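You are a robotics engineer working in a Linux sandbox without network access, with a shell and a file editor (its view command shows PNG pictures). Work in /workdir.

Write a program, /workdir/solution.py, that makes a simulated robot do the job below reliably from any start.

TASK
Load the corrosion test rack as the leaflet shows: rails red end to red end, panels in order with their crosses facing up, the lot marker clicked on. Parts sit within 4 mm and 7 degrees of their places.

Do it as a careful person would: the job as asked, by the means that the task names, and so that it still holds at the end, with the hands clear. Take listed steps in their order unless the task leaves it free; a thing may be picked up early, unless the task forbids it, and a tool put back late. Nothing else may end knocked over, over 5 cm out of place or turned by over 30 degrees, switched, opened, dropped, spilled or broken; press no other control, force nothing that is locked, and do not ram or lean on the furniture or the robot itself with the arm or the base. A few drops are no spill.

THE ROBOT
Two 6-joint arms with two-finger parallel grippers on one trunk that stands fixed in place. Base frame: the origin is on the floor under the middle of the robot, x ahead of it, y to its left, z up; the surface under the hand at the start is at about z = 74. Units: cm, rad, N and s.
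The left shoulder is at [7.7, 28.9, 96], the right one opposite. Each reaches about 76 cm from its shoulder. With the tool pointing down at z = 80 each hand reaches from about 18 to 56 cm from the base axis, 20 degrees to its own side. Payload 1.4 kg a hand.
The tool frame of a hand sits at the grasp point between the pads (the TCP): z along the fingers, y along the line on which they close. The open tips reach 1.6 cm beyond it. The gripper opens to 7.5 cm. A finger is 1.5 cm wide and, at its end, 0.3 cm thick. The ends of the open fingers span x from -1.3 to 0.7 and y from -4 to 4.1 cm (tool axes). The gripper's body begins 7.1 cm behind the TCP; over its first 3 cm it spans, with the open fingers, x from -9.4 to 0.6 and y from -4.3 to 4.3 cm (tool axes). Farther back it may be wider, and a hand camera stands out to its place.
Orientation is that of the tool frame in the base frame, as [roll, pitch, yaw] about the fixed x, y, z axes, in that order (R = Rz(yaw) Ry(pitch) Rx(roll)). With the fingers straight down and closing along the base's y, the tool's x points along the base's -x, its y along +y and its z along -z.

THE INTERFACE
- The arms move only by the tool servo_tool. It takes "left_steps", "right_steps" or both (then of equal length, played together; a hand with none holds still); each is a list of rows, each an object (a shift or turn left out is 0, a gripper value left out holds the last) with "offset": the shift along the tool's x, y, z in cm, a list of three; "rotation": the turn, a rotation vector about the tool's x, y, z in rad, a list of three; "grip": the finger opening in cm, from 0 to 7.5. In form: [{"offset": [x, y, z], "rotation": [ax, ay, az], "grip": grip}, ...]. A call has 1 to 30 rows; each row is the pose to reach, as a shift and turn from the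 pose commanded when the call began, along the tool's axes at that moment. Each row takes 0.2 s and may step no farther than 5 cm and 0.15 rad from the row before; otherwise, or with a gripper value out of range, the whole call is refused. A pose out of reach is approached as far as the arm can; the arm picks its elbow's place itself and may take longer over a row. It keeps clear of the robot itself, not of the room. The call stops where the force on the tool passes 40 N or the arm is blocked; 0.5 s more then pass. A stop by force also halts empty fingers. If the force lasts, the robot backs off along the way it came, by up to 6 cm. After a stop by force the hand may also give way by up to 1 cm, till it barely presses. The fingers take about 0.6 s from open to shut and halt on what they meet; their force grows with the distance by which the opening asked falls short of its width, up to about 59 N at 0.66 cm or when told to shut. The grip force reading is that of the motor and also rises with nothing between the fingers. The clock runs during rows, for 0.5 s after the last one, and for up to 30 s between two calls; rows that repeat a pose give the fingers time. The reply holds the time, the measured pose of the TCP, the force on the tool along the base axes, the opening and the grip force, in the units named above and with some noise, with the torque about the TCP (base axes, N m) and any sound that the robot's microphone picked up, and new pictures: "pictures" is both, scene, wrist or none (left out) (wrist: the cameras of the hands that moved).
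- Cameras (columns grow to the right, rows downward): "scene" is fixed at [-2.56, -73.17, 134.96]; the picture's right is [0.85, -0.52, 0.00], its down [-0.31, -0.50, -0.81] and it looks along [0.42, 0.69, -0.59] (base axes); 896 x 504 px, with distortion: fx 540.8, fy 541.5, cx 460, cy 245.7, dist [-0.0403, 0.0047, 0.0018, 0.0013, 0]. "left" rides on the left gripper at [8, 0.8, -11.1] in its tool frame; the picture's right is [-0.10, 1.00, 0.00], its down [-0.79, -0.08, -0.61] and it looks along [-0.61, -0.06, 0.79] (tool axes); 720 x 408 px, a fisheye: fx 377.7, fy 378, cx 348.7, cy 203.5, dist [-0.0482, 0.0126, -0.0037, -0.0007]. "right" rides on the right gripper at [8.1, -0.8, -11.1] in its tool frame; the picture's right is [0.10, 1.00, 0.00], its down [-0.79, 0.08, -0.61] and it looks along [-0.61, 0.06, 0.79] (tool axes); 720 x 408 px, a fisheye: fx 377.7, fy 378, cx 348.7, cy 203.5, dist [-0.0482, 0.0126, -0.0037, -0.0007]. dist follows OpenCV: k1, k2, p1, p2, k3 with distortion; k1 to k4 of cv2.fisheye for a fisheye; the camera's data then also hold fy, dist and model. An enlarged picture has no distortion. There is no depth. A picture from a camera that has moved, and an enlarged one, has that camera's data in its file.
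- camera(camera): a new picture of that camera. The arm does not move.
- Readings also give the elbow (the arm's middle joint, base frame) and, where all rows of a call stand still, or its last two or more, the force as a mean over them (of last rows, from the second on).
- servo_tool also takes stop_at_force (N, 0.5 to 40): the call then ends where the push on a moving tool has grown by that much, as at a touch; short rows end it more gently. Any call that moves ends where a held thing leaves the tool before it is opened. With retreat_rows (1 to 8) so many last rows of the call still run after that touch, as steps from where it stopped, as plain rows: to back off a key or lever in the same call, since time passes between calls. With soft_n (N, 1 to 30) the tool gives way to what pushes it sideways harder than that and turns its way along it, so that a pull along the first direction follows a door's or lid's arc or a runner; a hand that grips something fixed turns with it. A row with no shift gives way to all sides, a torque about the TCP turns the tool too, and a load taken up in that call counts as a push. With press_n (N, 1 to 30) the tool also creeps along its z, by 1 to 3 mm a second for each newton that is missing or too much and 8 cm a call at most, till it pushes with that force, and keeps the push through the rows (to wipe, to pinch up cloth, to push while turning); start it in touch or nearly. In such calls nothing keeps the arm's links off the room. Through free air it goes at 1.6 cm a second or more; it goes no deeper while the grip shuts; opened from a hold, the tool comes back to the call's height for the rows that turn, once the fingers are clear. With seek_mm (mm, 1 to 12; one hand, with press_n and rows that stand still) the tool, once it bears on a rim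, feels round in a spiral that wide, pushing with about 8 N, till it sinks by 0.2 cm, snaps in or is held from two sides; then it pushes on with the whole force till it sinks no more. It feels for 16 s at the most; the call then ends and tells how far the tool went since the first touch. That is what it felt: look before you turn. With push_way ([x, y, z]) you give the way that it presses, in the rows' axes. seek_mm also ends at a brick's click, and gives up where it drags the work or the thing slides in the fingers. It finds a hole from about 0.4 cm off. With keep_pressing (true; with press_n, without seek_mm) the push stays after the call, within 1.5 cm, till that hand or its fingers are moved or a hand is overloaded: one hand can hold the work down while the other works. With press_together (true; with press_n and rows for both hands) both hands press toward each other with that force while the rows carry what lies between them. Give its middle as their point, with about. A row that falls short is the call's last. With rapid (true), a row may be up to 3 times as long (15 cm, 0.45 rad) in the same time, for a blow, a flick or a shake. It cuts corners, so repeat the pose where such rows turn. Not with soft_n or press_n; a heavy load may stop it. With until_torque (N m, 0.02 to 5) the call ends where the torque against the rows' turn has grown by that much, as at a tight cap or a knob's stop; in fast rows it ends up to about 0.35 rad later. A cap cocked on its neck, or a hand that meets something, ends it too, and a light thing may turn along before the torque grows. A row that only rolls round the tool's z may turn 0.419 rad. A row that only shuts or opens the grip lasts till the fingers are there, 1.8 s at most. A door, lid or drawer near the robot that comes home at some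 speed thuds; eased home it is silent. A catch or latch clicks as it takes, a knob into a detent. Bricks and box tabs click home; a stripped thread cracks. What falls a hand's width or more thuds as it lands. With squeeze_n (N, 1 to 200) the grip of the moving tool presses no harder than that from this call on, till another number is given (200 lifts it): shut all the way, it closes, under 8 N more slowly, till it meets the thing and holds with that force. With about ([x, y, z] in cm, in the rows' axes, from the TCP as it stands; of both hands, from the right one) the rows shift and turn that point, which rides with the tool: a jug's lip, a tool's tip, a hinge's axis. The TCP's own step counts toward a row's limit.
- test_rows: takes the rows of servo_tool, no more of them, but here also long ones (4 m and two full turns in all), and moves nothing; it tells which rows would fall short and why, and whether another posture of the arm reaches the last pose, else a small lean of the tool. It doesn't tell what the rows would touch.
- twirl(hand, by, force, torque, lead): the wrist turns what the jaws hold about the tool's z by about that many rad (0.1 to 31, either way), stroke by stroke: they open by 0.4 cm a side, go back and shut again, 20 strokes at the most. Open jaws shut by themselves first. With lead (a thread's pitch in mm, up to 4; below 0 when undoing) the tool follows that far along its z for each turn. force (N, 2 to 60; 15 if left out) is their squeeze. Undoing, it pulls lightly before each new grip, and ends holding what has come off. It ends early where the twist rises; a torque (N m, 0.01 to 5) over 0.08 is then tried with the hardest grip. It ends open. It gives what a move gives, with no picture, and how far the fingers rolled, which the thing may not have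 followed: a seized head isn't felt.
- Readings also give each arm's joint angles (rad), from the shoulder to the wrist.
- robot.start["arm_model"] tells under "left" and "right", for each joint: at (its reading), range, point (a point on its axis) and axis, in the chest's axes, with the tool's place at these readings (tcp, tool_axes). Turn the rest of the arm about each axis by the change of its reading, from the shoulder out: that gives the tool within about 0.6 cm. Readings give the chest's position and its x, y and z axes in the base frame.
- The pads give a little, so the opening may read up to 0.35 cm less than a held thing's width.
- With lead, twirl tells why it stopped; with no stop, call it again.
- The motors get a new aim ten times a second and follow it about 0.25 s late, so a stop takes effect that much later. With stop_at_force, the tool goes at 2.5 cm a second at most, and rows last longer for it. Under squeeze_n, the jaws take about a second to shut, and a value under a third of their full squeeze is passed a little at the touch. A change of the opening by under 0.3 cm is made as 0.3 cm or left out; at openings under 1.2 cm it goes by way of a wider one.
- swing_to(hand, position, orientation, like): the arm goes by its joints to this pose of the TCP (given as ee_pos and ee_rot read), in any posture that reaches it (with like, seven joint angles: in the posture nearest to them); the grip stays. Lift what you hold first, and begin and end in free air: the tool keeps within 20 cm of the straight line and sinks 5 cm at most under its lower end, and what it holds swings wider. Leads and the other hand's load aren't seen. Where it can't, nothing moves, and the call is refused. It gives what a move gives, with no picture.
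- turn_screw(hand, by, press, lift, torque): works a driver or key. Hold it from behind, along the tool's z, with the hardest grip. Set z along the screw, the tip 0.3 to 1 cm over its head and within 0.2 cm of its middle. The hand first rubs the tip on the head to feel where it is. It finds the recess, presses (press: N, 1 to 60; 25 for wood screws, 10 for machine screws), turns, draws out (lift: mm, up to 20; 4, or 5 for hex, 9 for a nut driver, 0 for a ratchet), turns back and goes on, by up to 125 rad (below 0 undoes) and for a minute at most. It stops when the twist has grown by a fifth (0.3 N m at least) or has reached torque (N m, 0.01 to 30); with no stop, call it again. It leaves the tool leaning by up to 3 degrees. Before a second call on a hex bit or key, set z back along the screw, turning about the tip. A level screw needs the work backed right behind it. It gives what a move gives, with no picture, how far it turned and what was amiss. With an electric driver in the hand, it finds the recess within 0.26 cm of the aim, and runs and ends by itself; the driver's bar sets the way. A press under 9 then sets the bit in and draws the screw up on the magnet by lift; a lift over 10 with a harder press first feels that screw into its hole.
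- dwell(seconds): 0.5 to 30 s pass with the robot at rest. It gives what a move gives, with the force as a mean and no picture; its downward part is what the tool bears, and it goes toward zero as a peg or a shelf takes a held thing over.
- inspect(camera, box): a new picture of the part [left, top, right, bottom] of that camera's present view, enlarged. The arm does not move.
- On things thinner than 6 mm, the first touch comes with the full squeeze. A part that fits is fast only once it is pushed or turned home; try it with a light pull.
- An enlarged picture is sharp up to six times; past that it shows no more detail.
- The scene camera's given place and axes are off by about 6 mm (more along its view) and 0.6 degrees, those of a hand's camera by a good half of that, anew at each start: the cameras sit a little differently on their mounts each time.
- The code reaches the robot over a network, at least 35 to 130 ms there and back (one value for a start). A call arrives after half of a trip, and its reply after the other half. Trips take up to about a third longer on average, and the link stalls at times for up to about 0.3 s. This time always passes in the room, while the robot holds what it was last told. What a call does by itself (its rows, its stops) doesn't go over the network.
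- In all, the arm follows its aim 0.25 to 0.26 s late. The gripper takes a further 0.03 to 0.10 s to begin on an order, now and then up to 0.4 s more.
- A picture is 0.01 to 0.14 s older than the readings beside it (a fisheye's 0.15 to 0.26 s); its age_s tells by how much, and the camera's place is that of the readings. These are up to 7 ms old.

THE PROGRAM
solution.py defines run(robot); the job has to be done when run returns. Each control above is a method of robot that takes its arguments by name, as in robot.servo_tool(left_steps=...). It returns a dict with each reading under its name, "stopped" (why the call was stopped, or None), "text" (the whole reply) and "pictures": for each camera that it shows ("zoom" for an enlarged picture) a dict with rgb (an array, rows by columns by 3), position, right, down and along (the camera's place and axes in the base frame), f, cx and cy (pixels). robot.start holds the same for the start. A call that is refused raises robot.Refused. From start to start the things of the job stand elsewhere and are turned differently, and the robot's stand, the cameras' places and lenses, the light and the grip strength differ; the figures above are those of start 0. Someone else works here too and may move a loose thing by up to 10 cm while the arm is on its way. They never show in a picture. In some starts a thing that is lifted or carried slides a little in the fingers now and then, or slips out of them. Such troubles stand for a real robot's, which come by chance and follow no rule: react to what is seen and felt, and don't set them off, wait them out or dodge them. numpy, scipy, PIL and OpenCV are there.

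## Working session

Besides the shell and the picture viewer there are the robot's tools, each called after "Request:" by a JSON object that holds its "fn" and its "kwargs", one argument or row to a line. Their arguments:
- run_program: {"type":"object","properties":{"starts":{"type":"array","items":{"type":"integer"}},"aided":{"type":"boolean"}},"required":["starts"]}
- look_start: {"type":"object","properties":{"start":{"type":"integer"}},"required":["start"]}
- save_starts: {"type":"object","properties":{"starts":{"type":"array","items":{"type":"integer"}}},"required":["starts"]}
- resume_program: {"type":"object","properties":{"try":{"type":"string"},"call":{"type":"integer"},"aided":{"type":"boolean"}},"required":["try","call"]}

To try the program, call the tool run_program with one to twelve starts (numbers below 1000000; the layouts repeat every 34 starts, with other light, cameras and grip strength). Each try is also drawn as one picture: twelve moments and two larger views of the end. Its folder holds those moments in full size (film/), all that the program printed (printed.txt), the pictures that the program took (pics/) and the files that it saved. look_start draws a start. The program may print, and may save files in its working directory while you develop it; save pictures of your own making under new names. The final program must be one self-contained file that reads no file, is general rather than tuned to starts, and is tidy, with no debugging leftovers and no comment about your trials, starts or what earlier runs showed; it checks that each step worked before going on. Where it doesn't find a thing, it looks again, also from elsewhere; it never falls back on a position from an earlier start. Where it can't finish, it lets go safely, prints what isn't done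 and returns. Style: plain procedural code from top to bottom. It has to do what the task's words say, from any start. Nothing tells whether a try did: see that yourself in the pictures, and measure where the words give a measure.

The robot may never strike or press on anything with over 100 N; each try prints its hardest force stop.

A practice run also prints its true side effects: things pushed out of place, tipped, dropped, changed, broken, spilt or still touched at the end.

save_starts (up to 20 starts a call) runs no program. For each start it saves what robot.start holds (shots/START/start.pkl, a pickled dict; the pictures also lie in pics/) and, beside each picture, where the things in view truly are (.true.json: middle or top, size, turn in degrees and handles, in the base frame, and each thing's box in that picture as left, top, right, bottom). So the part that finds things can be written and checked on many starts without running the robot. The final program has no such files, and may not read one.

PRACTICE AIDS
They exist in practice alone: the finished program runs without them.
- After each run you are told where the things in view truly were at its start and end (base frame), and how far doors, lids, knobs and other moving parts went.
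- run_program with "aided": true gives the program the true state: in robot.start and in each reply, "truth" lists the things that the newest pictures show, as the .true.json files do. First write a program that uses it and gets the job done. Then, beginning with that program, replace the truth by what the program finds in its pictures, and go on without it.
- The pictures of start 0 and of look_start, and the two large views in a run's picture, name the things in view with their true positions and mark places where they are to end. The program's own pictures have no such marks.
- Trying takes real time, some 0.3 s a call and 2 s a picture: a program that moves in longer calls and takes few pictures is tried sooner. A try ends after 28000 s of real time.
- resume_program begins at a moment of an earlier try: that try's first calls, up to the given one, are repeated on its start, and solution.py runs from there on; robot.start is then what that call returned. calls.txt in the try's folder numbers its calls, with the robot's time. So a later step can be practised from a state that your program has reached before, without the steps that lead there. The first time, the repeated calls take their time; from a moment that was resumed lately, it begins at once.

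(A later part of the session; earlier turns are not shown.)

```bash
cd /workdir && cat src/70_plan.py; for s in 1 3 5 11; do echo == $s; ls runs/016_start$s | head -20 | tr '\n' ' '; tail -3 runs/016_start$s/calls.txt; grep -h "snap" runs/016_start$s/log.txt | tail -2; done
```

```text
# ---------------------------------------------------------------- choosing grasps

HOVER = 5.5  # how far from a grasp or a seat the straight approach begins
TIP = FINGER[0][0]
HANDOVER_COST, REGRASP_COST = 4.0, 3.0


def grasp_rows(kind):
    """Grasps as: the point gripped, the closing line, the approach, how far the tips pass the point, width and cost."""
    def fan(point, closing, first, second, tilts, depth, width, cost):
        return [(point, sign * closing, np.cos(t) * first + np.sin(t) * second, depth, width, cost + 0.6 * t * t * (kind != 'marker'))
                for t in np.radians(tilts) for sign in (1, -1)]

    rows = []
    if kind == 'base':
        for x in (-4, 0, 4):
            rows += fan((x, 0, 2.5), Y, -Z, X, (-30, -15, 0, 15, 30), 0.75, 6.55, 0.1 * abs(x))
    if kind == 'rail':
        for x in -8.47 + 2.897 * np.arange(7):
            rows += fan((x, 0, 1.95), Y, -Z, X, range(-45, 46, 15), 0.75, 0.8, 0.008 * x * x)
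            for side in (1, -1):
                rows += fan((x - 0.3, 0, 1.5), Z, side * Y, X, (-20, 0, 20), 0.1, 3.0, 0.5 + 0.015 * x * x)
    if kind == 'panel':
        for y in (-1.3, 0, 1.3):
            rows += fan((0, y, 6.4), X, -Z, Y, range(-60, 61, 15), 0.75, 0.3, 0.15 * abs(y))
            rows += fan((0, y, 1.1), X, Z, Y, (-45, 0, 45), 0.75, 0.3, 0.3)
        rows += fan((0, 0, 6.4), Y, -Z, X, range(-60, 61, 15), 0.75, 5.0, 0.7)
        for side in (1, -1):
            rows += fan((0, -1.4 * side, 2), X, side * Y, Z, (-30, 0, 30), 0.75, 0.3, 0.3)
            rows += fan((0, 0, 3.75), Y, side * X, Z, (0,), 0.05, 5.0, 1.2)
            for z, way in ((6.4, -Z), (1.1, Z)):
                for tilt in (0, 20, 35, 50):
                    rows += fan((0, 0, z), Y, side * X, way, (tilt,), 0.05 - 0.6 * np.tan(np.radians(tilt)), 5.0, 1.2)
    if kind == 'marker':
        for depth in (0.35, 0.65):
            rows += fan((0, 0, 0.15), Y, -Z, X, [0, 15, 30, 38, 46, 54, 62, 75, 90, 105, 120, 135, 150], depth, 1.8, 0.65 - depth)
    return rows


def grasps_of(kind):
    def make():
        rows = grasp_rows(kind)
        poses = [from_axes(closing, way, point + (depth - TIP) * way) for point, closing, way, depth, _, _ in rows]
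        return np.array(poses), np.array([row[4] for row in rows]), np.array([row[5] for row in rows])
    return cached(('grasps', kind), make)


def wide_opening(width):
    return min(7.5, width + 1.8)


def release_opening(width):
    return min(7.5, max(width + 0.65, 1.2))


def way_out(pose):
    """The direction in which a thing leaves its place: along its slot, or straight up."""
    return np.where(pose[..., 2:3, 2] > 0.7, pose[..., :3, 2], Z)


def reach_costs(hand, name, poses, grasps, widths, opening):
    """For each pose of a thing and each grasp, the cost of the straight approach; infinite where it is not possible."""
    path = shifted((poses[:, None] @ grasps)[:, :, None], way_out(poses)[:, None, None] * np.array([[0], [2.5], [HOVER]]))
    joints, room = solve(hand, path)
    room, gaps = room.min(-1), np.full(room.shape[:2], -1.0)
    near = (room > -0.06) & (path[:, :, 0, 2, 2] < 0)
    room[~near] = -1
    if near.any():
        room[near] = solve(hand, reading_for(hand, path[near]))[1].min(-1)
    for width in set(widths):
        some = (room > 0.035) & (widths == width)
        if some.any():
            gaps[some] = box_gaps(*arm_balls(hand, joints[some], hand_balls(opening(width))), obstacles([name])).min(-1)
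    return np.where(gaps > 0.02, 0.07 / np.maximum(room, 0.01) + 0.05 / (np.maximum(gaps, 0) + 0.08), np.inf)


def in_hand_view(points):
    """Whether points, given in the tool frame, show in the hand's camera beside the shut fingers."""
    angle = np.arctan2(8 - points[..., 0], points[..., 2] + 11.1)
    return (angle > 0.17) & ((angle < 0.5) | (np.abs(points[..., 1]) > 2))


def blind_costs(kind, grasps):
    """What it costs that a grasp hides from the camera the corners that go in first, and what lies below them."""
    corners = {'rail': [(-10, 0, 0), (10, 0, 0)], 'panel': [(0, -2.5, 0), (0, 2.5, 0), (0, 0, 0)]}.get(kind)
    return sum(0.75 * ~in_hand_view(apply(inv(grasps), corners - below * Z)).any(1) for below in (0, 3)) if corners else 0


def pick_leans(thing):
    """Ways in which a resting thing may give as the fingers shut on it, each with its cost."""
    if thing['kind'] == 'rail':
        leans = np.array([0, -0.1, 0.1, -0.2, 0.2])
        return frame(turn=leans[:, None] * X), 7 * np.abs(leans)
    if thing['kind'] == 'marker' and abs(thing['pose'][2, 2]) > 0.7:
        return frame(turn=np.arange(8)[:, None] * np.pi / 4 * Z), np.zeros(8)
    return np.eye(4)[None], np.zeros(1)


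def clear_on_board(name, poses, gap):
    """Which poses of a thing lie well on the board and clear of all that stands on it."""
    kind = kind_of(name)
    balls = part_balls(kind, np.eye(4))
    feet = [(x, y, 0) for x in (-11.43, 11.43) for y in (-2.42, 2.42)] if kind == 'base' else balls[:, :3]
    standing = [(pose, half) for pose, half in obstacles([name]) if pose[2, 3] + half[2] > BOARD_Z + 0.3]
    on_board = (np.abs(apply(inv(THINGS['board']['pose']) @ poses, feet)[..., :2]) < np.array([16, 35]) - gap).all((1, 2))
    return on_board & (box_gaps(apply(poses, balls[:, :3]), balls[:, 3], standing) > gap)


def free_rests(name, count):
    """Poses in which a part can be put down for a new grip: a panel in an empty slot, other parts on the board."""
    if name in PANELS:
        slots = [seat_pose(other) for other in PANELS[PANELS.index(name):] if not is_seated(other)]
        return THINGS['base']['pose'] @ np.array([slot @ frame(turn=turn * Z) for slot in slots for turn in (0, np.pi)])
    turn, height = RESTS[kind_of(name)][0]
    tries = RANDOM.uniform((-15, -33, -np.pi), (12, 33, np.pi), (3000, 3))
    poses = THINGS['board']['pose'] @ frame(tries * (1, 1, 0), tries * Z) @ frame(height * Z, turn)
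    near = np.minimum(*(norm(poses[:, :2, 3] - arm_axis(hand)[:2], axis=1) for hand in HANDS)) < 50
    return poses[near & clear_on_board(name, poses, 1.2 if name in RAILS else 2.5)][:count]


def seats_of(name):
    """The poses, in the frame of the base, in which a part is rightly placed."""
    if name in RAILS:
        taken = [(inv(THINGS['base']['pose']) @ THINGS[other]['pose'])[1, 3]
                 for other in RAILS if other != name and is_seated(other)]
        return np.array([seat_pose(name, side) for side in (1, -1) if not any(y * side > 0 for y in taken)])
    return seat_pose(name) @ frame(turn=np.arange(24 if name == 'marker' else 1)[:, None] * np.pi / 12 * Z)


def meeting_poses(kind):
    """Poses in which a part might be handed over."""
    def make():
        places = RANDOM.uniform((26, -14, 90), (46, 14, 104), (2500, 3))
        turns = Rotation.from_quat(RANDOM.normal(size=(2500, 4))).as_rotvec()
        return frame(places, turns) @ frame(-shape(kind)['points'].mean(0))
    return cached(('meetings', kind), make)


def meeting_room(hand, kind, grasps):
    tools = meeting_poses(kind)[:, None] @ grasps
    return np.minimum(solve(hand, tools)[1], solve(hand, tools @ frame(-HOVER * Z))[1]).T


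def hand_gaps(grasps, widths, holder, holder_width):
    """The gap between the holding hand and another that comes in with each of the grasps."""
    held = hand_balls(release_opening(holder_width))
    gaps = np.zeros(len(grasps))
    for width in set(widths):
        balls = hand_balls(wide_opening(width))
        centres = apply(inv(holder) @ grasps[widths == width], balls[:, :3]).astype(np.float32)
        gaps[widths == width] = ball_gaps((centres, balls[:, 3]), (held[:, :3].astype(np.float32), held[:, 3]))
    return gaps


def handover_costs(giver, kind, holds, hold_widths):
    """For each hold of the giver and each grasp of the other hand, the cost of a handover."""
    grasps, widths, _ = grasps_of(kind)
    taker = cached(('room', kind, OTHER[giver]), lambda: meeting_room(OTHER[giver], kind, grasps))
    chances = (meeting_room(giver, kind, holds) > 0.15).astype(np.float32) @ (taker > 0.15).astype(np.float32).T
    gaps = np.array([hand_gaps(grasps, widths, hold, width) for hold, width in zip(holds, hold_widths)])
    return np.where((chances > 0) & (gaps > 0.6), HANDOVER_COST + 3 / (chances + 1) + 1 / np.maximum(gaps, 0.6), np.inf)


def meeting_for(giver, name, grasp, width):
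    """The best pose of a held part for handing it to the other hand, or None."""
    thing, taker = THINGS[name], OTHER[giver]
    hold, poses = inv(thing['hold']), meeting_poses(thing['kind'])
    for noise in (0.15, 0.08):
        room = np.minimum.reduce([solve(hand, poses @ tool @ frame(-back * Z))[1]
                                  for hand, tool in ((giver, hold), (taker, grasp)) for back in (0, HOVER)])
        best = poses[np.argsort(-room)[:20]]
        poses = moved(np.repeat(best, 15, 0), RANDOM.normal(size=(300, 6)) * noise * [15, 15, 15, 1, 1, 1])
    worth = []
    for pose in best:
        (own_joints, own_room), (joints, room) = solve(giver, pose @ hold), solve(taker, pose @ grasp @ frame([[0, 0, 0], -HOVER * Z]))
        own, other = arm_balls(giver, own_joints, carried_balls(giver)), arm_balls(taker, joints, hand_balls(wide_opening(width)))
        gap = min(box_gaps(*own, obstacles()), box_gaps(*other, obstacles()).min(), ball_gaps(other, (own[0][-9:], own[1][-9:])).min(),
                  min(ball_gaps(own, (centres[-9:], other[1][-9:])) for centres in other[0]))
        worth.append(min(own_room, room.min(), 0.1 * (gap - 1.5)))
    return best[np.argmax(worth)] if max(worth) > 0.07 else None


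def plan(name, goals):
    """The next step that brings a thing nearer to one of the goal poses, or None.

    Works back from the goal: what each grasp of each hand still costs, with up to two changes of grip."""
    thing = THINGS[name]
    kind, holder = thing['kind'], thing['hand']
    grasps, widths, costs = grasps_of(kind)
    count = len(grasps)
    if not len(goals):
        return None
    if holder:
        grasps, widths, costs = np.concatenate([grasps, [inv(thing['hold'])]]), np.append(widths, thing['width']), np.append(costs, 0)
    placing = {hand: reach_costs(hand, name, goals, grasps, widths, release_opening) + blind_costs(kind, grasps) for hand in HANDS}
    left = {hand: placing[hand].min(0) for hand in HANDS}
    if holder:
        first = {hand: np.where((np.arange(count + 1) == count) & (hand == holder), 0, np.inf)[None] for hand in HANDS}
        options = [(left[holder][-1], 'place', goals[placing[holder][:, -1].argmin()], None)]
    else:
        leans, lean_costs = pick_leans(thing)
        first = {hand: reach_costs(hand, name, thing['pose'] @ leans, grasps, widths, wide_opening) + lean_costs[:, None] + costs
                 for hand in HANDS}
    rests, handing = None, None
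    for changes in (1, 2):
        if min((first[hand] + left[hand]).min() for hand in HANDS) < 2 + changes * REGRASP_COST or kind == 'base':
            break
        after = dict(left)
        if rests is None:
            rests = free_rests(name, 60)
            resting = {hand: reach_costs(hand, name, rests, grasps, widths, wide_opening) for hand in HANDS} if len(rests) else {}
        for hand in resting:
            onward = np.minimum(*((resting[next_hand] + costs + after[next_hand])[:, :count].min(1) for next_hand in HANDS))
            total = resting[hand] + onward[:, None] + REGRASP_COST + (kind == 'panel') * blind_costs(kind, grasps)
            left[hand] = np.minimum(left[hand], total.min(0))
            if hand == holder:
                options.append((total[:, -1].min(), 'rest', rests[total[:, -1].argmin()], None))
        if kind != 'marker' and min((first[hand] + left[hand]).min() for hand in HANDS) > 2 + changes * HANDOVER_COST:
            if handing is None:
                handing = {hand: cached(('handing', kind, hand), lambda: handover_costs(hand, kind, grasps[:count], widths[:count]))
                           for hand in HANDS}
                if holder:
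                    handing = {hand: np.vstack([handing[hand], handover_costs(hand, kind, grasps[-1:], widths[-1:])]) for hand in HANDS}
            for hand in HANDS:
                total = handing[hand] + (costs + after[OTHER[hand]])[:count]
                left[hand] = np.minimum(left[hand], total.min(1))
                if hand == holder:
                    options += [(total[-1, k], 'hand over', grasps[k], widths[k]) for k in np.argsort(total[-1])[:6]]
    if not holder:
        hand = min(HANDS, key=lambda hand: (first[hand] + left[hand]).min())
        total = first[hand] + left[hand] + RANDOM.uniform(0, 0.05 + 0.4 * STATE['setbacks'], first[hand].shape)
        lean, k = np.unravel_index(total.argmin(), total.shape)
        if np.isfinite(total[lean, k]):
            return dict(do='pick', hand=hand, grasp=grasps[k], lean=leans[lean], width=widths[k], cost=total[lean, k])
    for cost, action, pose, width in sorted(options, key=lambda option: option[0]) if holder else []:
        if np.isfinite(cost) and action != 'hand over':
            return dict(do=action, hand=holder, goal=pose, cost=cost)
        meeting = meeting_for(holder, name, pose, width) if np.isfinite(cost) else None
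        if meeting is not None:
            return dict(do=action, hand=holder, goal=meeting, grasp=pose, width=width, cost=cost)
    return None


def level(pose):
    return frame((*pose[:2, 3], BOARD_Z), np.arctan2(pose[1, 0], pose[0, 0]) * Z)


def steady_poses():
    """The nearest poses in which the base stands with all its feet on the board."""
    changes = RANDOM.uniform(-1, 1, (4000, 6)) * RANDOM.uniform(0, 1, (4000, 1)) * (10, 10, 0, 0, 0, 0.4)
    changes = changes[np.argsort(norm(changes * (1, 1, 1, 1, 1, 8), axis=1))]
    poses = moved(np.tile(level(THINGS['base']['pose']), (4000, 1, 1)), changes)
    return poses[clear_on_board('base', poses, 0.5)][:5]


def base_is_steady():
    feet = apply(THINGS['base']['pose'], [(x, y, 0) for x in (-11.5, 11.5) for y in (-2.5, 2.5)])
    return (np.abs(feet[:, 2] - ground(feet)) < 0.3).all() and THINGS['base']['pose'][2, 2] > 0.999


def vantage(hand, target, facing=Z):
    """A tool pose from which the hand's camera has a clear view of a point, best along a given normal, or None."""
    ways = unit(RANDOM.normal(size=(3000, 3)) * (1, 1, 0.5) + 1.5 * Z)
    distances = RANDOM.uniform(20, 45, 3000)
    sideways = unit(np.cross(ways, RANDOM.normal(size=(3000, 3))))
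    cameras = frame(target + ways * distances[:, None])
    cameras[:, :3, :3] = np.stack([sideways, np.cross(sideways, ways), -ways], -1)
    tools = cameras @ frame(turn=-0.25 * X) @ inv(ARMS[hand]['mount'])
    joints, room = solve(hand, tools)
    costs = distances / 15 + 1.5 * (1 - np.abs(ways @ facing)) + 0.2 * np.abs(joints[:, 5]) + RANDOM.uniform(0, 0.3, 3000)
    fair = np.nonzero((room > 0.12) & (tools[:, 2, 3] > 88))[0]
    fair = fair[np.argsort(costs[fair])[:60]]
    if len(fair):
        bodies = list(THINGS.values()) + [dict(shape=shape('chest'), pose=np.eye(4))]
        fair = fair[(free_space(hand, joints[fair]) > 2.5) & (cast(target + 3 * Z, ways[fair], bodies)[0] > distances[fair])]
    return tools[fair[0]] if len(fair) else None
== 1
log.txt pics printed.txt s001.jpg s001.pkl s002.jpg s002.pkl s003.jpg s003.pkl s004.jpg s004.pkl solution.py   15.2  snap 3 zoom scene cpu 3.98 wall 4.4
  15.2  snap 4 zoom scene cpu 4.18 wall 6.36
== 3
log.txt pics printed.txt s001.jpg s001.pkl s002.jpg s002.pkl s003.jpg s003.pkl s004.jpg s004.pkl solution.py   37.2  snap 3 zoom scene cpu 24.28 wall 2.31
  37.2  snap 4 zoom scene cpu 24.48 wall 3.63
== 5
calls.txt film film.png log.txt pics printed.txt s001.jpg s001.pkl s002.jpg s002.pkl s003.jpg s003.pkl s004.jpg s004.pkl solution.py 12 20.2 s inspect
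13 20.5 s inspect
14 20.8 s inspect
  19.9  snap 3 zoom scene cpu 4.06 wall 3.87
  19.9  snap 4 zoom scene cpu 4.28 wall 5.85
== 11
calls.txt film film.png log.txt pics printed.txt s001.jpg s001.pkl s002.jpg s002.pkl s003.jpg s003.pkl s004.jpg s004.pkl solution.py 12 18.4 s inspect
13 18.7 s inspect
14 19.0 s inspect
  18.0  snap 3 zoom scene cpu 4.15 wall 4.21
  18.0  snap 4 zoom scene cpu 4.35 wall 6.05tail: cannot open 'runs/016_start1/calls.txt' for reading: No such file or directory
tail: cannot open 'runs/016_start3/calls.txt' for reading: No such file or directory
```

```bash
cd /workdir && nproc && free -m && cat /sys/fs/cgroup/memory.max /sys/fs/cgroup/memory.peak /sys/fs/cgroup/memory.events /sys/fs/cgroup/cpu.max 2>/dev/null; for s in 1 3 4 5 7 11 14 15 22 23 26 29; do echo "$s: $(stat -c '%y' runs/016_start$s/s001.jpg | cut -c12-19) $(stat -c '%y' runs/016_start$s/log.txt | cut -c12-19) $(wc -c < runs/016_start$s/printed.txt) $(grep -h snap runs/016_start$s/log.txt | tail -1)"; done; cat runs/016_start1/printed.txt | tail; tail -5 runs/016_start1/log.txt | cut -c1-200;  tail -5 runs/016_start3/log.txt | cut -c1-200; df -h /workdir | tail -1; du -sh runs
```

```text
2
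               total        used        free      shared  buff/cache   available
Mem:            3984         329        3707          13         144        3655
Swap:              0           0           0
1: 01:49:13 01:53:30 0   15.2  snap 4 zoom scene cpu 4.18 wall 6.36
3: 01:53:35 02:08:53 0   37.2  snap 4 zoom scene cpu 24.48 wall 3.63
4: 01:49:14 02:35:50 415  921.5  snap 150 look right cpu 192.71 wall 2793.33
5: 01:48:40 01:49:15 0   19.9  snap 4 zoom scene cpu 4.28 wall 5.85
7: 02:08:54 02:10:07 216   62.5  snap 5 zoom scene cpu 114.01 wall 65.7
11: 01:48:37 01:53:21 0   18.0  snap 4 zoom scene cpu 4.35 wall 6.05
14: 01:49:08 02:33:51 383  811.5  snap 156 look right cpu 193.52 wall 2642.97
15: 01:48:33 02:29:29 295  746.4  snap 128 zoom scene cpu 177.9 wall 2453.29
22: 01:53:35 02:28:01 0  704.5  snap 114 zoom scene cpu 173.81 wall 2064.36
23: 01:49:10 02:29:15 44  749.4  snap 125 zoom scene cpu 179.54 wall 2402.67
26: 01:48:40 02:15:21 569  306.1  snap 41 look right cpu 151.17 wall 1583.32
29: 01:54:38 02:30:08 48  798.0  snap 119 zoom scene cpu 183.76 wall 2122.92
  15.2    guess base 0.46 [49.61 -8.92 75.2 ] [-0.  0.  1.] edges 0.24 colours 0.63
  15.2    guess base 0.45 [48.5  -9.44 75.2 ] [-0.  0.  1.] edges 0.2 colours 0.57
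  15.2    guess first rail 0.76 [56.67 -9.65 75.2 ] [0. 0. 1.] edges 0.84 colours 0.94
  15.2    guess first rail 0.76 [56.67 -9.64 75.2 ] [0. 0. 1.] edges 0.84 colours 0.94
  15.2    guess first rail 0.75 [37.6  -9.31 75.19] [0. 0. 1.] edges 0.75 colours 0.94
  37.2    holder zinc 0.83 True
  37.2    holder copper 0.76 True
  37.2    holder black 0.67 True
  37.2    holder blue 0.82 True
  37.2    holder yellow 0.93 True
/dev/vda        252G  4.2G   77G   6% /
2.6G	runs
```

```bash
cd /workdir && grep -n "does not sit" -B14 runs/016_start4/log.txt | cut -c1-170 | tail -24; echo; grep -n "STEP marker" -A75 runs/016_start14/log.txt | grep -v "snap\|locate" | head -75 | cut -c1-170
```

```text
887- 658.6   match copper edges 0.87 0.9 128 colours 0.92 49 [-0.03 -0.06 -0.05 -2.67 -0.31  0.05]
888- 658.6 seat check copper True [-0.05  0.1  -0.11] 2.69
889- 658.6   match base edges 0.66 0.66 1758 colours 0.96 67 [-0.  0.  0.  0.  0.  0.]
890- 658.6   match black edges 0.77 0.78 128 colours 0.96 49 [-0.   -0.04 -0.03 -2.59 -0.12 -0.19]
891- 658.6 seat check black True [-0.01  0.12 -0.1 ] 2.59
892- 658.6   match base edges 0.66 0.66 1758 colours 0.96 67 [ 0.  0.  0.  0.  0. -0.]
893- 658.6   match blue edges 0.87 0.89 128 colours 0.39 147 [-0.01 -0.05 -0.05 -2.6  -0.19  0.01]
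894- 658.6 seat check blue True [-0.02  0.11 -0.11] 2.6
895- 658.6   match base edges 0.66 0.66 1758 colours 0.96 67 [-0. -0.  0.  0.  0.  0.]
896- 658.6   match yellow edges 0.88 0.92 126 colours 0.5 151 [-0.05 -0.11 -0.06 -2.89 -0.42  0.08]
897- 658.6 seat check yellow True [-0.08  0.06 -0.13] 2.92
898- 658.6   match base edges 0.66 0.66 1759 colours 0.96 67 [ 0.  0.  0.  0.  0. -0.]
899- 658.6   match green edges 0.57 0.87 124 colours 0.91 158 [-0.34 -0.07  0.12 -3.07  7.   -2.76]
900- 658.6 seat check green True [0.16 0.11 0.02] 8.09
901: 658.6 SETBACK the green does not sit right

780: 553.4 STEP marker pick right 4.34 1.8 [ 1.    0.   -0.   -0.81  0.    0.15]
781- 561.3   servo left 28 F [ 2.1  2.4 -0.2] op 1.23 lag [ 0.04 -0.13 -0.51 -0.35 -0.14  0.2 ]
782- 564.3   servo left 10 F [0.7 3.  1.1] op 1.23 lag [-0.15 -0.04 -0.37 -0.16 -0.13  0.06]
783- 565.9 grip right 3.6 None op 3.66 F [ 0.4 -0.6 -0.6] 0.1
784- 570.6   servo right 19 F [0.2 0.1 0.1] op 3.66 lag [-0.11  0.39  0.19 -0.19 -0.42  0.1 ]
787- 570.6   match marker edges 0.81 0.83 117 colours 0.99 129 [-0.15 -0.21  0.   -0.   -0.    0.15]
788- 570.6    marks marker [0.113, 0.005]
789- 573.2   servo right 5 F [-1.6  1.   1.3] op 3.66 lag [-0.06 -0.01  0.23 -0.08 -0.29 -0.15]
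792- 573.2   match marker edges 0.81 0.81 105 colours 1.0 129 [-0.   -0.01  0.   -0.   -0.   -0.18]
793- 575.1   servo right 2 F [-0.2  0.6  1.2] op 3.66 lag [ 0.03 -0.01  0.15 -0.01 -0.05  0.01]
794- 576.7   servo right 3 F [-0.8 -0.1  0.7] op 3.66 lag [ 0.05 -0.01  0.07 -0.03 -0.1   0.12]
795- 578.2   servo right 3 F [ 0.2 -0.4  1.3] op 3.66 lag [-0.09  0.01  0.07 -0.04 -0.14  0.02]
796- 579.8   servo right 3 F [-0.5  0.6  2.1] op 3.66 lag [-0.08  0.03  0.11 -0.06 -0.03  0.13]
797- 581.3   servo right 3 F [-0.3  0.3  1.2] op 3.66 lag [-0.05  0.    0.07 -0.07 -0.24  0.14]
800- 581.3   match marker edges 0.81 0.82 103 colours 1.0 129 [ 0.   -0.01  0.    0.    0.   -0.65]
801- 581.3 closing marker [-0.05  0.06  0.05  0.09  0.22  0.68]
802- 584.4 grip right 0 None op 1.68 F [0.3 0.7 0.8] 50.0
803- 587.4   servo right 10 F [ 0.7 -0.1 -1.8] op 1.68 lag [-0.   -0.07 -0.13  0.08  0.08 -0.11]
806- 587.4   match marker edges 0.78 0.8 78 colours 0.98 129 [ 0.   -0.    0.01  0.04  0.04  0.01]
807- 587.4   hold marker [-0.05  0.    0.05  0.    0.27 -0.01]
808: 587.4 STEP marker rest right 4.02 None 
809- 591.3   servo right 9 F [-3.7  1.1  0.5] op 1.68 lag [-0.09 -0.08 -0.1  -0.06 -0.39  0.3 ]
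812- 591.3   match marker edges 0.81 0.82 78 colours 0.99 129 [-0.    0.    0.    0.04 -0.01  0.  ]
813- 591.3   hold marker [-0.05 -0.    0.05 -0.    0.31 -0.01]
814- 595.2   servo right 12 F [-1.2  0.4  1.2] op 1.68 lag [-0.06  0.04  0.07 -0.06 -0.01  0.14]
817- 595.2   match marker edges 0.82 0.83 78 colours 0.99 129 [ 0.   -0.    0.    0.04 -0.01 -0.  ]
818- 595.2   hold marker [-0.05 -0.    0.04  0.    0.35 -0.01]
819- 597.5   servo right 3 F [-0.3 -0.6  1. ] op 1.68 lag [-0.03  0.01  0.02 -0.07  0.03  0.13]
820- 600.3 grip right 2.45 None op 2.46 F [-1.4 -0.2  1.3] 0.1
821- 602.0   servo right 4 F [-0.3 -0.6 -1.3] op 2.46 lag [ 0.05  0.   -0.13  0.    0.01  0.  ]
822- 603.8   servo right 4 F [-0.5  0.4 -1.1] op 2.46 lag [ 0.05 -0.02 -0.07  0.03  0.11 -0.  ]
825- 603.8   match marker edges 0.85 0.85 117 colours 1.0 129 [-0.02  0.01 -0.   -0.    0.    0.17]
826: 603.8 STEP marker pick right 0.73 1.8 [ 0.72  0.   -0.69 -0.58  0.    0.71]
827- 605.9 grip right 3.6 None op 3.57 F [-3.   0.2  0. ] 0.0
828- 612.5   servo right 28 F [0.2 0.8 1.3] op 3.57 lag [ 0.06 -0.03  0.26 -0.38 -0.06 -0.26]
829- 614.9   servo right 7 F [ 0.8 -0.4  1.6] op 3.57 lag [ 0.03 -0.05  0.1  -0.43  0.09 -0.14]
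832- 614.9   match marker edges 0.72 0.73 103 colours 1.0 111 [-0.   -0.01  0.    0.   -0.   -0.12]
833- 614.9    marks marker [None, None]
834- 617.5   servo right 5 F [0.  0.2 0.7] op 3.57 lag [-0.08 -0.18 -0.05 -0.23  0.08  0.19]
837- 617.5   match marker edges 0.66 0.69 96 colours 1.0 92 [-0.01 -0.04  0.    0.   -0.    0.16]
838- 619.7   servo right 3 F [-0.7  0.7  1.5] op 3.57 lag [-0.01  0.02  0.07 -0.05 -0.08  0.02]
839- 621.1   servo right 2 F [ 0.1 -0.1  1.1] op 3.57 lag [-0.02 -0.06  0.14 -0.07  0.   -0.03]
840- 622.4   servo right 2 F [-0.3  0.4  1.4] op 3.57 lag [-0.07 -0.06  0.09 -0.12 -0.08 -0.01]
841- 623.9   servo right 2 F [-0.2  0.3  1.7] op 3.57 lag [ 0.01 -0.04  0.13 -0.16 -0.08 -0.02]
842- 625.2   servo right 2 F [-0.9  0.   0.7] op 3.57 lag [ 0.02 -0.06  0.18 -0.19 -0.07 -0.04]
845- 625.2   match marker edges 0.63 0.68 74 colours 1.0 36 [ 0.02 -0.02  0.    0.    0.   -1.02]
846- 627.0   servo right 1 F [ 3.4 -2.3  2.6] op 3.57 lag [ 0.04 -0.03  0.09  0.19 -0.14 -0.03]
847- 627.0 closing marker [ 0.04  0.05  0.08 -0.1   0.21  0.05]
848- 629.4 grip right 0 None op 1.68 F [-0.4 -1.   1.4] 50.0
849- 632.4   servo right 10 F [ 1.6 -0.9 -2.7] op 1.68 lag [ 0.09 -0.03 -0.18 -0.03 -0.05  0.06]
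852- 632.4   match marker edges 0.62 0.58 71 colours 0.97 36 [ 0.    0.    0.01 -0.01  0.    0.01]
853- 632.4   hold marker [ 0.03 -0.    0.08 -0.01  0.22 -0.01]
854: 632.4 STEP marker place right 0.24 None 
855- 639.8   servo right 28 F [ 2.4 -1.5 -0.9] op 1.68 lag [ 0.01  0.09  0.04 -0.15  0.02  0.16]
856- 642.1   servo right 7 F [0.5 0.  1.4] op 1.68 lag [-0.02  0.07  0.06  0.04 -0.13  0.02]
859- 642.1   match marker edges 0.56 0.59 71 colours 0.61 36 [ 0.01  0.01  0.   -0.05  0.04 -0.  ]
860- 642.1   hold marker [0.04 0.   0.08 0.01 0.17 0.01]
861- 642.1   match base edges 0.62 0.62 280 colours 1.0 10 [-0.01 -0.02  0.    0.    0.   -0.02]
862- 642.1 stage 0 [0.09 0.04 4.18] [ 0.29 -0.18  0.2 ] error 0.11
863- 645.6   servo right 5 F [0.2 0.6 0.1] op 1.68 lag [-0.02  0.2   0.    0.05 -0.28  0.14]
866- 645.6  zoom scene 0.78 [-0.01  0.16 -0.06]
868- 645.6   match marker edges 0.54 0.64 71 colours 0.69 36 [ 0.08  0.28 -0.2  10.08 -2.74  0.04]
869- 645.6   hold marker [-0.07  0.    0.43  0.   10.62  0.  ]
870- 645.6   match base edges 0.65 0.65 999 colours 1.0 45 [ 0.   -0.01  0.    0.    0.   -0.08]
871- 645.6 SETBACK the marker or the base has shifted
872- 649.5   servo right 6 F [ 2.7 -1.3 -1.5] op 1.68 lag [ 0.12  0.02  0.   -0.   -0.    0.  ]
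873: 649.5 STEP marker place right 0.2 None 
874- 651.4   servo right 4 F [-3.   0.5  0.3] op 1.68 lag [ 0.12 -0.    0.02  0.24 -0.13 -0.43]
877- 651.4   match marker edges 0.67 0.67 48 colours 0.47 36 [-0.   -0.01 -0.    0.01 -0.   -0.  ]
878- 651.4   hold marker [-0.07 -0.    0.42 -0.   10.62 -0.  ]
879- 651.4   match base edges 0.6 0.57 306 colours 0.78 9 [-0.04  0.01  0.    0.    0.    0.3 ]
880- 651.4 stage 0 [-0.07 -0.18  4.14] [-0.28 -0.14 -0.88] error 0.21
881- 654.2   servo right 5 F [-1.3  0.5  1.4] op 1.68 lag [ 0.   -0.08  0.06 -0.04 -0.18 -0.29]
884- 654.2  zoom scene 0.74 [-0.01  0.2  -0.08]
886- 654.2   match marker edges 0.68 0.68 48 colours 0.72 39 [ 0. -0. -0. -0.  0. -0.]
```

```bash
cd /workdir && grep -n "snap" runs/016_start14/log.txt | awk '$2>625 && $2<670' | cut -c1-50; grep -n "snap" runs/016_start4/log.txt | awk '$2>655 && $2<660' | cut -c1-50; cat sm; sed -n 886,925p runs/016_start14/log.txt | grep -v "snap\|locate" | cut -c1-150
```

```text
844: 625.2  snap 108 look right cpu 174.33 wall 22
851: 632.4  snap 109 look right cpu 174.67 wall 22
858: 642.1  snap 110 look right cpu 175.16 wall 22
865: 645.6  snap 111 look right cpu 175.56 wall 22
867: 645.6  snap 112 zoom scene cpu 175.81 wall 22
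876: 651.4  snap 113 look right cpu 176.39 wall 22
883: 654.2  snap 114 look right cpu 176.78 wall 22
885: 654.2  snap 115 zoom scene cpu 177.06 wall 22
894: 659.1  snap 116 look right cpu 177.58 wall 23
903: 663.7  snap 117 look right cpu 177.93 wall 23
912: 668.8  snap 118 look right cpu 178.3 wall 233
874: 658.6  snap 114 look scene cpu 173.38 wall 22
876: 658.6  snap 115 zoom scene cpu 173.7 wall 228
#!/usr/bin/env python3
import sys,glob,cv2,os
import numpy as np
ims=[]
for a in sys.argv[2:]:
    s_,n=a.split(':');d=glob.glob('/workdir/runs/%s_start%s'%(sys.argv[1],s_))[0]
    im=cv2.imread('%s/s%03d.jpg'%(d,int(n)));s=408/im.shape[0];im=cv2.resize(im,None,fx=s,fy=s,interpolation=cv2.INTER_AREA)[:,:720]
    im=np.pad(im,((0,408-im.shape[0]),(0,720-im.shape[1]),(0,0)));cv2.putText(im,a,(5,20),0,.7,(0,0,255),2);ims.append(im)
if len(ims)%2 and len(ims)>1:ims.append(0*ims[0])
if os.path.exists('/workdir/my/m.png'):os.remove('/workdir/my/m.png')
cv2.imwrite('/workdir/my/m.png',np.vstack([np.hstack(ims[k:k+2]) for k in range(0,len(ims),2)]))
 654.2   match marker edges 0.68 0.68 48 colours 0.72 39 [ 0. -0. -0. -0.  0. -0.]
 654.2   hold marker [-0.08  0.    0.42  0.   10.62  0.  ]
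 654.2   match base edges 0.68 0.68 1240 colours 0.96 57 [ 0.03 -0.    0.    0.    0.   -0.23]
 654.2 stage 1 [-0.04 -0.04  1.23] [-0.15  0.16  0.05] error 0.06
 656.8   servo right 1 F [-0.3  0.2  0.2] op 1.68 lag [ 0.07 -0.13  0.06 -0.04  0.32 -0.04]
 658.0   servo right 1 F [-1.6  0.8  1.2] op 1.68 lag [ 0.05 -0.06 -0.02 -0.04  0.42  0.02]
 659.1   servo right 1 F [ 1.4 -0.2  1.4] op 1.68 lag [-0.06 -0.07 -0.14 -0.04 -0.11 -0.04]
 659.1   match marker edges 0.67 0.69 48 colours 0.47 36 [-0.  0.  0. -0. -0.  0.]
 659.1   hold marker [-0.07  0.    0.42  0.   10.62  0.  ]
 659.1   match base edges 0.65 0.65 263 colours 0.73 11 [-0.02 -0.02  0.    0.    0.    0.16]
 659.1 stage 2 [ 0.05  0.14 -0.15] [-0.12  0.08 -0.11] error 0.14
 661.1   servo right 2 F [-0.9 -0.3 -1.1] op 1.68 lag [ 0.12  0.05 -0.19 -0.13 -0.27  0.02]
 662.6   servo right 1 F [-2.6  0.3  0.3] op 1.68 lag [ 0.09  0.04  0.16 -0.02 -0.03 -0.05]
 663.7   servo right 1 F [ 0.4 -1.5  0.4] op 1.68 lag [-0.03  0.    0.08 -0.02  0.21 -0.18]
 663.7   match marker edges 0.68 0.68 48 colours 0.81 36 [-0.  0. -0. -0. -0.  0.]
 663.7   hold marker [-0.07  0.    0.42  0.   10.62  0.  ]
 663.7   match base edges 0.68 0.68 265 colours 0.8 10 [ 0.   -0.    0.    0.    0.   -0.01]
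 663.7 stage 3 [0.03 0.02 0.08] [ 0.21 -0.01 -0.08] error 0.04
 665.7   servo right 2 F [-2.3  0.6  0.6] op 1.68 lag [-0.05 -0.03  0.01  0.    0.26 -0.02]
 667.2   servo right 3 F [-1.2 -0.2  4.9] op 1.68 lag [-0.03  0.12  0.43  0.97  0.32 -0.21]
 668.8   servo right 3 F [-0.1 -2.8  7.4] op 1.68 lag [-0.03  0.25  0.84  2.12  0.29 -0.53]
 668.8   match marker edges 0.68 0.67 48 colours 0.78 36 [ 0.   -0.01 -0.    0.01  0.   -0.  ]
 668.8   hold marker [-0.08  0.    0.42  0.   10.62  0.  ]
 668.8   match base edges 0.66 0.67 277 colours 0.67 12 [-0.02 -0.    0.    0.    0.    0.11]
 668.8 inserted [0.1  0.03 0.96] [ 0.22 -2.23 -0.93]
 672.3   servo right 8 F [ 1.4  0.5 -1.5] op 1.68 lag [-0.13  0.02 -0.11  0.12  0.19  0.14]
 672.3 SETBACK the marker did not go in
 672.3 STEP marker place right 0.2 None 
 673.8   servo right 2 F [ 2.7 -1.5 -1. ] op 1.68 lag [-0.05 -0.02 -0.08  0.36 -0.09  0.13]
 673.8   match marker edges 0.63 0.63 48 colours 0.67 36 [-0.    0.   -0.   -0.01 -0.    0.  ]
 673.8   hold marker [-0.08 -0.    0.42 -0.   10.62 -0.  ]
 673.8   match base edges 0.64 0.62 310 colours 0.7 10 [-0.01  0.01  0.    0.    0.    0.04]
```

```bash
cd /workdir && cat > crop <<'EOF'
#!/usr/bin/env python3
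# crop RUN S:n:x:y:half ... -> my/m.png : enlarged crops (raw picture + overlay points)
import sys,glob,cv2,os,pickle
import numpy as np
ims=[]
for a in sys.argv[2:]:
    s_,n,x,y,h=map(int,a.split(':'));d='/workdir/runs/%s_start%s'%(sys.argv[1],s_)
    im=cv2.imread('%s/s%03d.jpg'%(d,n));im=np.pad(im,((h,h),(h,h),(0,0)))[y:y+2*h,x:x+2*h]
    im=cv2.resize(im,(440,440),interpolation=cv2.INTER_CUBIC);cv2.putText(im,a,(5,20),0,.6,(0,0,255),2);ims.append(im)
while len(ims)%3 and len(ims)>3:ims.append(0*ims[0])
if os.path.exists('/workdir/my/m.png'):os.remove('/workdir/my/m.png')
cv2.imwrite('/workdir/my/m.png',np.vstack([np.hstack(ims[k:k+3]) for k in range(0,len(ims),3)]))
EOF
chmod +x crop; ./sm 016 14:108 14:110 14:111 14:112 14:117 4:115; python3 -c "
import cv2;print(cv2.imread('runs/016_start14/s112.jpg').shape)"
```

```text
(506, 896, 3)
```

View /workdir/my/m.png

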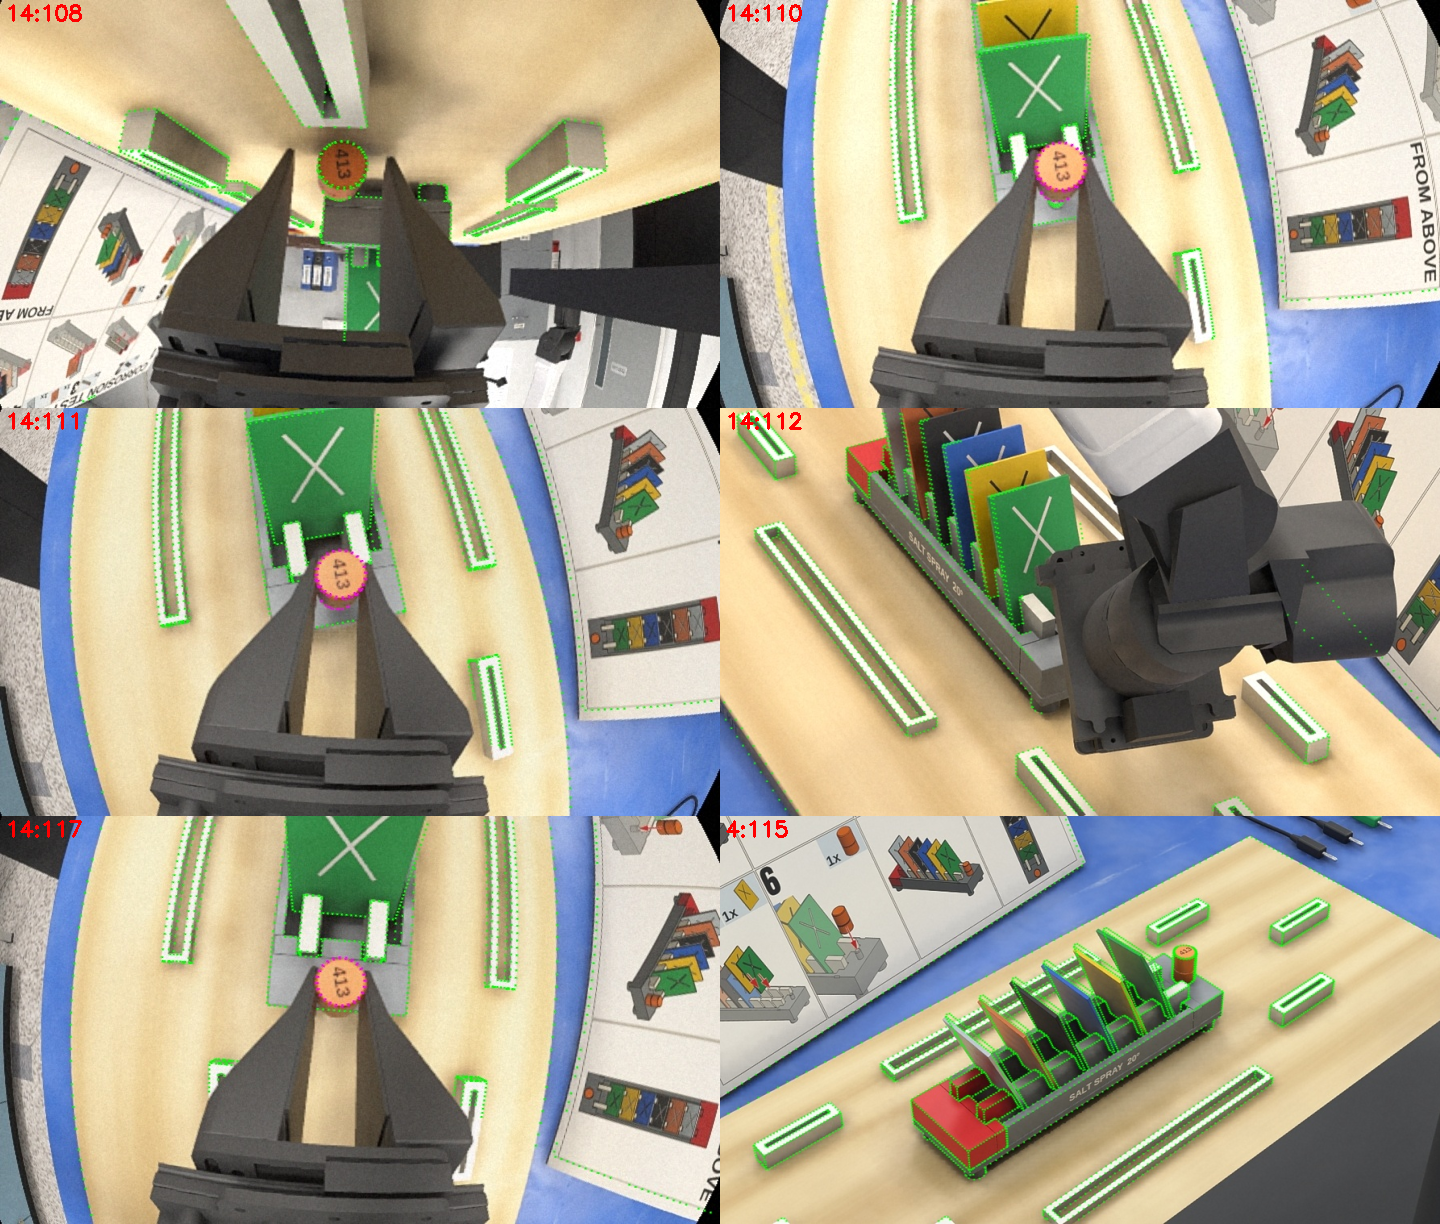

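```bash
cd /workdir && ./crop 016 4:115:540:190:90 14:110:340:170:50 14:117:340:170:50; grep -n "STEP green" -A200 runs/016_start4/log.txt | grep "STEP\|inserted\|seat check\|TEXT\|closing\|hold\|SETB" | head -50 | cut -c1-170
```

```text
650: 468.5 STEP green pick left 0.93 0.3 [ 0.    0.71 -0.71  0.   -1.8   6.9 ]
671- 493.3 closing green [ 0.05 -0.05 -0.05 -0.01  0.06 -0.08]
677- 498.6   hold green [ 0.05  0.   -0.05 -0.01  0.04  0.03]
678: 498.6 STEP green place left 0.23 None 
683- 505.6   hold green [ 0.05  0.01 -0.04 -0.02  0.    0.04]
692- 507.9   hold green [ 0.3   0.01  0.4  -0.   -0.05  0.01]
701- 513.1   hold green [ 0.3   0.    0.4  -0.   -0.06  0.02]
710- 517.5   hold green [ 0.3   0.    0.4  -0.01 -0.09  0.03]
720- 524.9   hold green [ 0.3   0.01  0.4  -0.02 -0.07  0.03]
722- 524.9 inserted [ 0.11 -0.02  0.33] [-0.07 -0.51 -0.38]
730- 531.1 seat check green True [-0.   -0.02  0.  ] 1.08
731- 531.1 STEP marker pick right 4.41 1.8 [ 0.97  0.    0.26 -1.07  0.   -0.14]
753- 560.4 closing marker [-0.07  0.08  0.03  0.01  0.1  -0.21]
759- 565.7   hold marker [-0.08  0.    0.02  0.    0.09 -0.  ]
760- 565.7 STEP marker rest right 3.91 None 
765- 570.3   hold marker [-0.09 -0.    0.02  0.01  0.15 -0.01]
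770- 574.3   hold marker [-0.09 -0.    0.02  0.01  0.16 -0.02]
778- 582.3 STEP marker pick right 0.69 1.8 [ 0.72  0.   -0.69 -0.58  0.    0.71]
798- 602.3 closing marker [ 0.18  0.   -0.   -0.54  0.61 -0.19]
804- 607.6   hold marker [ 0.18 -0.   -0.01 -0.    0.58 -0.01]
805- 607.6 STEP marker place right 0.23 None 
810- 614.1   hold marker [ 0.2  -0.   -0.   -0.    0.5  -0.01]
819- 616.9   hold marker [ 0.17 -0.02 -0.02  0.    0.33 -0.03]
828- 622.1   hold marker [ 0.19 -0.   -0.01 -0.    0.24 -0.01]
837- 627.2   hold marker [ 0.2  -0.   -0.01 -0.    0.18 -0.01]
839- 627.2 inserted [0.05 0.03 0.16] [ 0.2  -0.26 -0.31]
847- 633.5 seat check marker True [0.01 0.03 0.02] 0.12
848- 633.5 STEP press right 3 0.15
855- 640.5 seat check marker True [-0.02 -0.01  0.03] 0.25
861- 644.0 seat check marker True [-0.01 -0.02  0.05] 0.13
864- 650.0   servo right 3 F [ 0.7 -3.8 19. ] op 0.0 lag [ 0.15  0.04  0.56  0.41 -0.12 -0.05] TEXT heard: snap
871- 654.3 seat check marker True [-0.01 -0.01  0.02] 0.2
902: 658.6 STEP green pick right 0.52 0.3 [ 0.    0.26 -0.97  0.   -0.18  7.09]
921- 679.2 closing green [ 0.02 -0.   -0.02  0.12 -0.14 -0.25]
927- 685.2   hold green [ 0.01 -0.   -0.02  0.03 -0.11 -0.02]
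928: 685.2 STEP green place right 0.16 None 
933- 688.1   hold green [-0.    0.   -0.03  0.03 -0.07 -0.01]
942- 690.9   hold green [-0.03  0.   -0.03  0.26  0.04  0.11]
951- 696.2   hold green [-0.03  0.   -0.03  0.04  0.03 -0.01]
960- 701.0   hold green [-0.04  0.   -0.03  0.02  0.04  0.  ]
970- 708.5   hold green [-0.04  0.   -0.04  0.02  0.1   0.01]
972- 708.5 inserted [0.04 0.06 0.12] [ 0.19 -0.27 -0.25]
980- 714.9 seat check green True [-0.03  0.04 -0.03] 1.76
981- 714.9 STEP press right 3 0.17
988- 721.8 seat check marker True [-0.    0.01  0.03] 0.13
994- 725.2 seat check marker True [-0.01  0.    0.02] 0.06
1003- 740.7   servo right 3 F [-0.5  1.5 15.3] op 0.06 lag [-0.89 -0.81  2.37 -2.74  1.72  0.5 ] TEXT stops so far: 1, the hardest at 43 N | stopped in row 3 (right hand)
1004- 742.3   servo right 3 F [ 2.  -0.2  4.6] op 0.03 lag [-0.3  -0.17 -0.37 -0.68  0.74  0.12] TEXT stops so far: 1, the hardest at 43 N
1005- 744.8   servo right 7 F [-0.8  0.3 -1.9] op 0.0 lag [ 0.   -0.03 -0.61  0.3   0.07 -0.13] TEXT stops so far: 1, the hardest at 43 N
1010- 744.8 seat check marker True [ 0.02 -0.    0.03] 0.25
```

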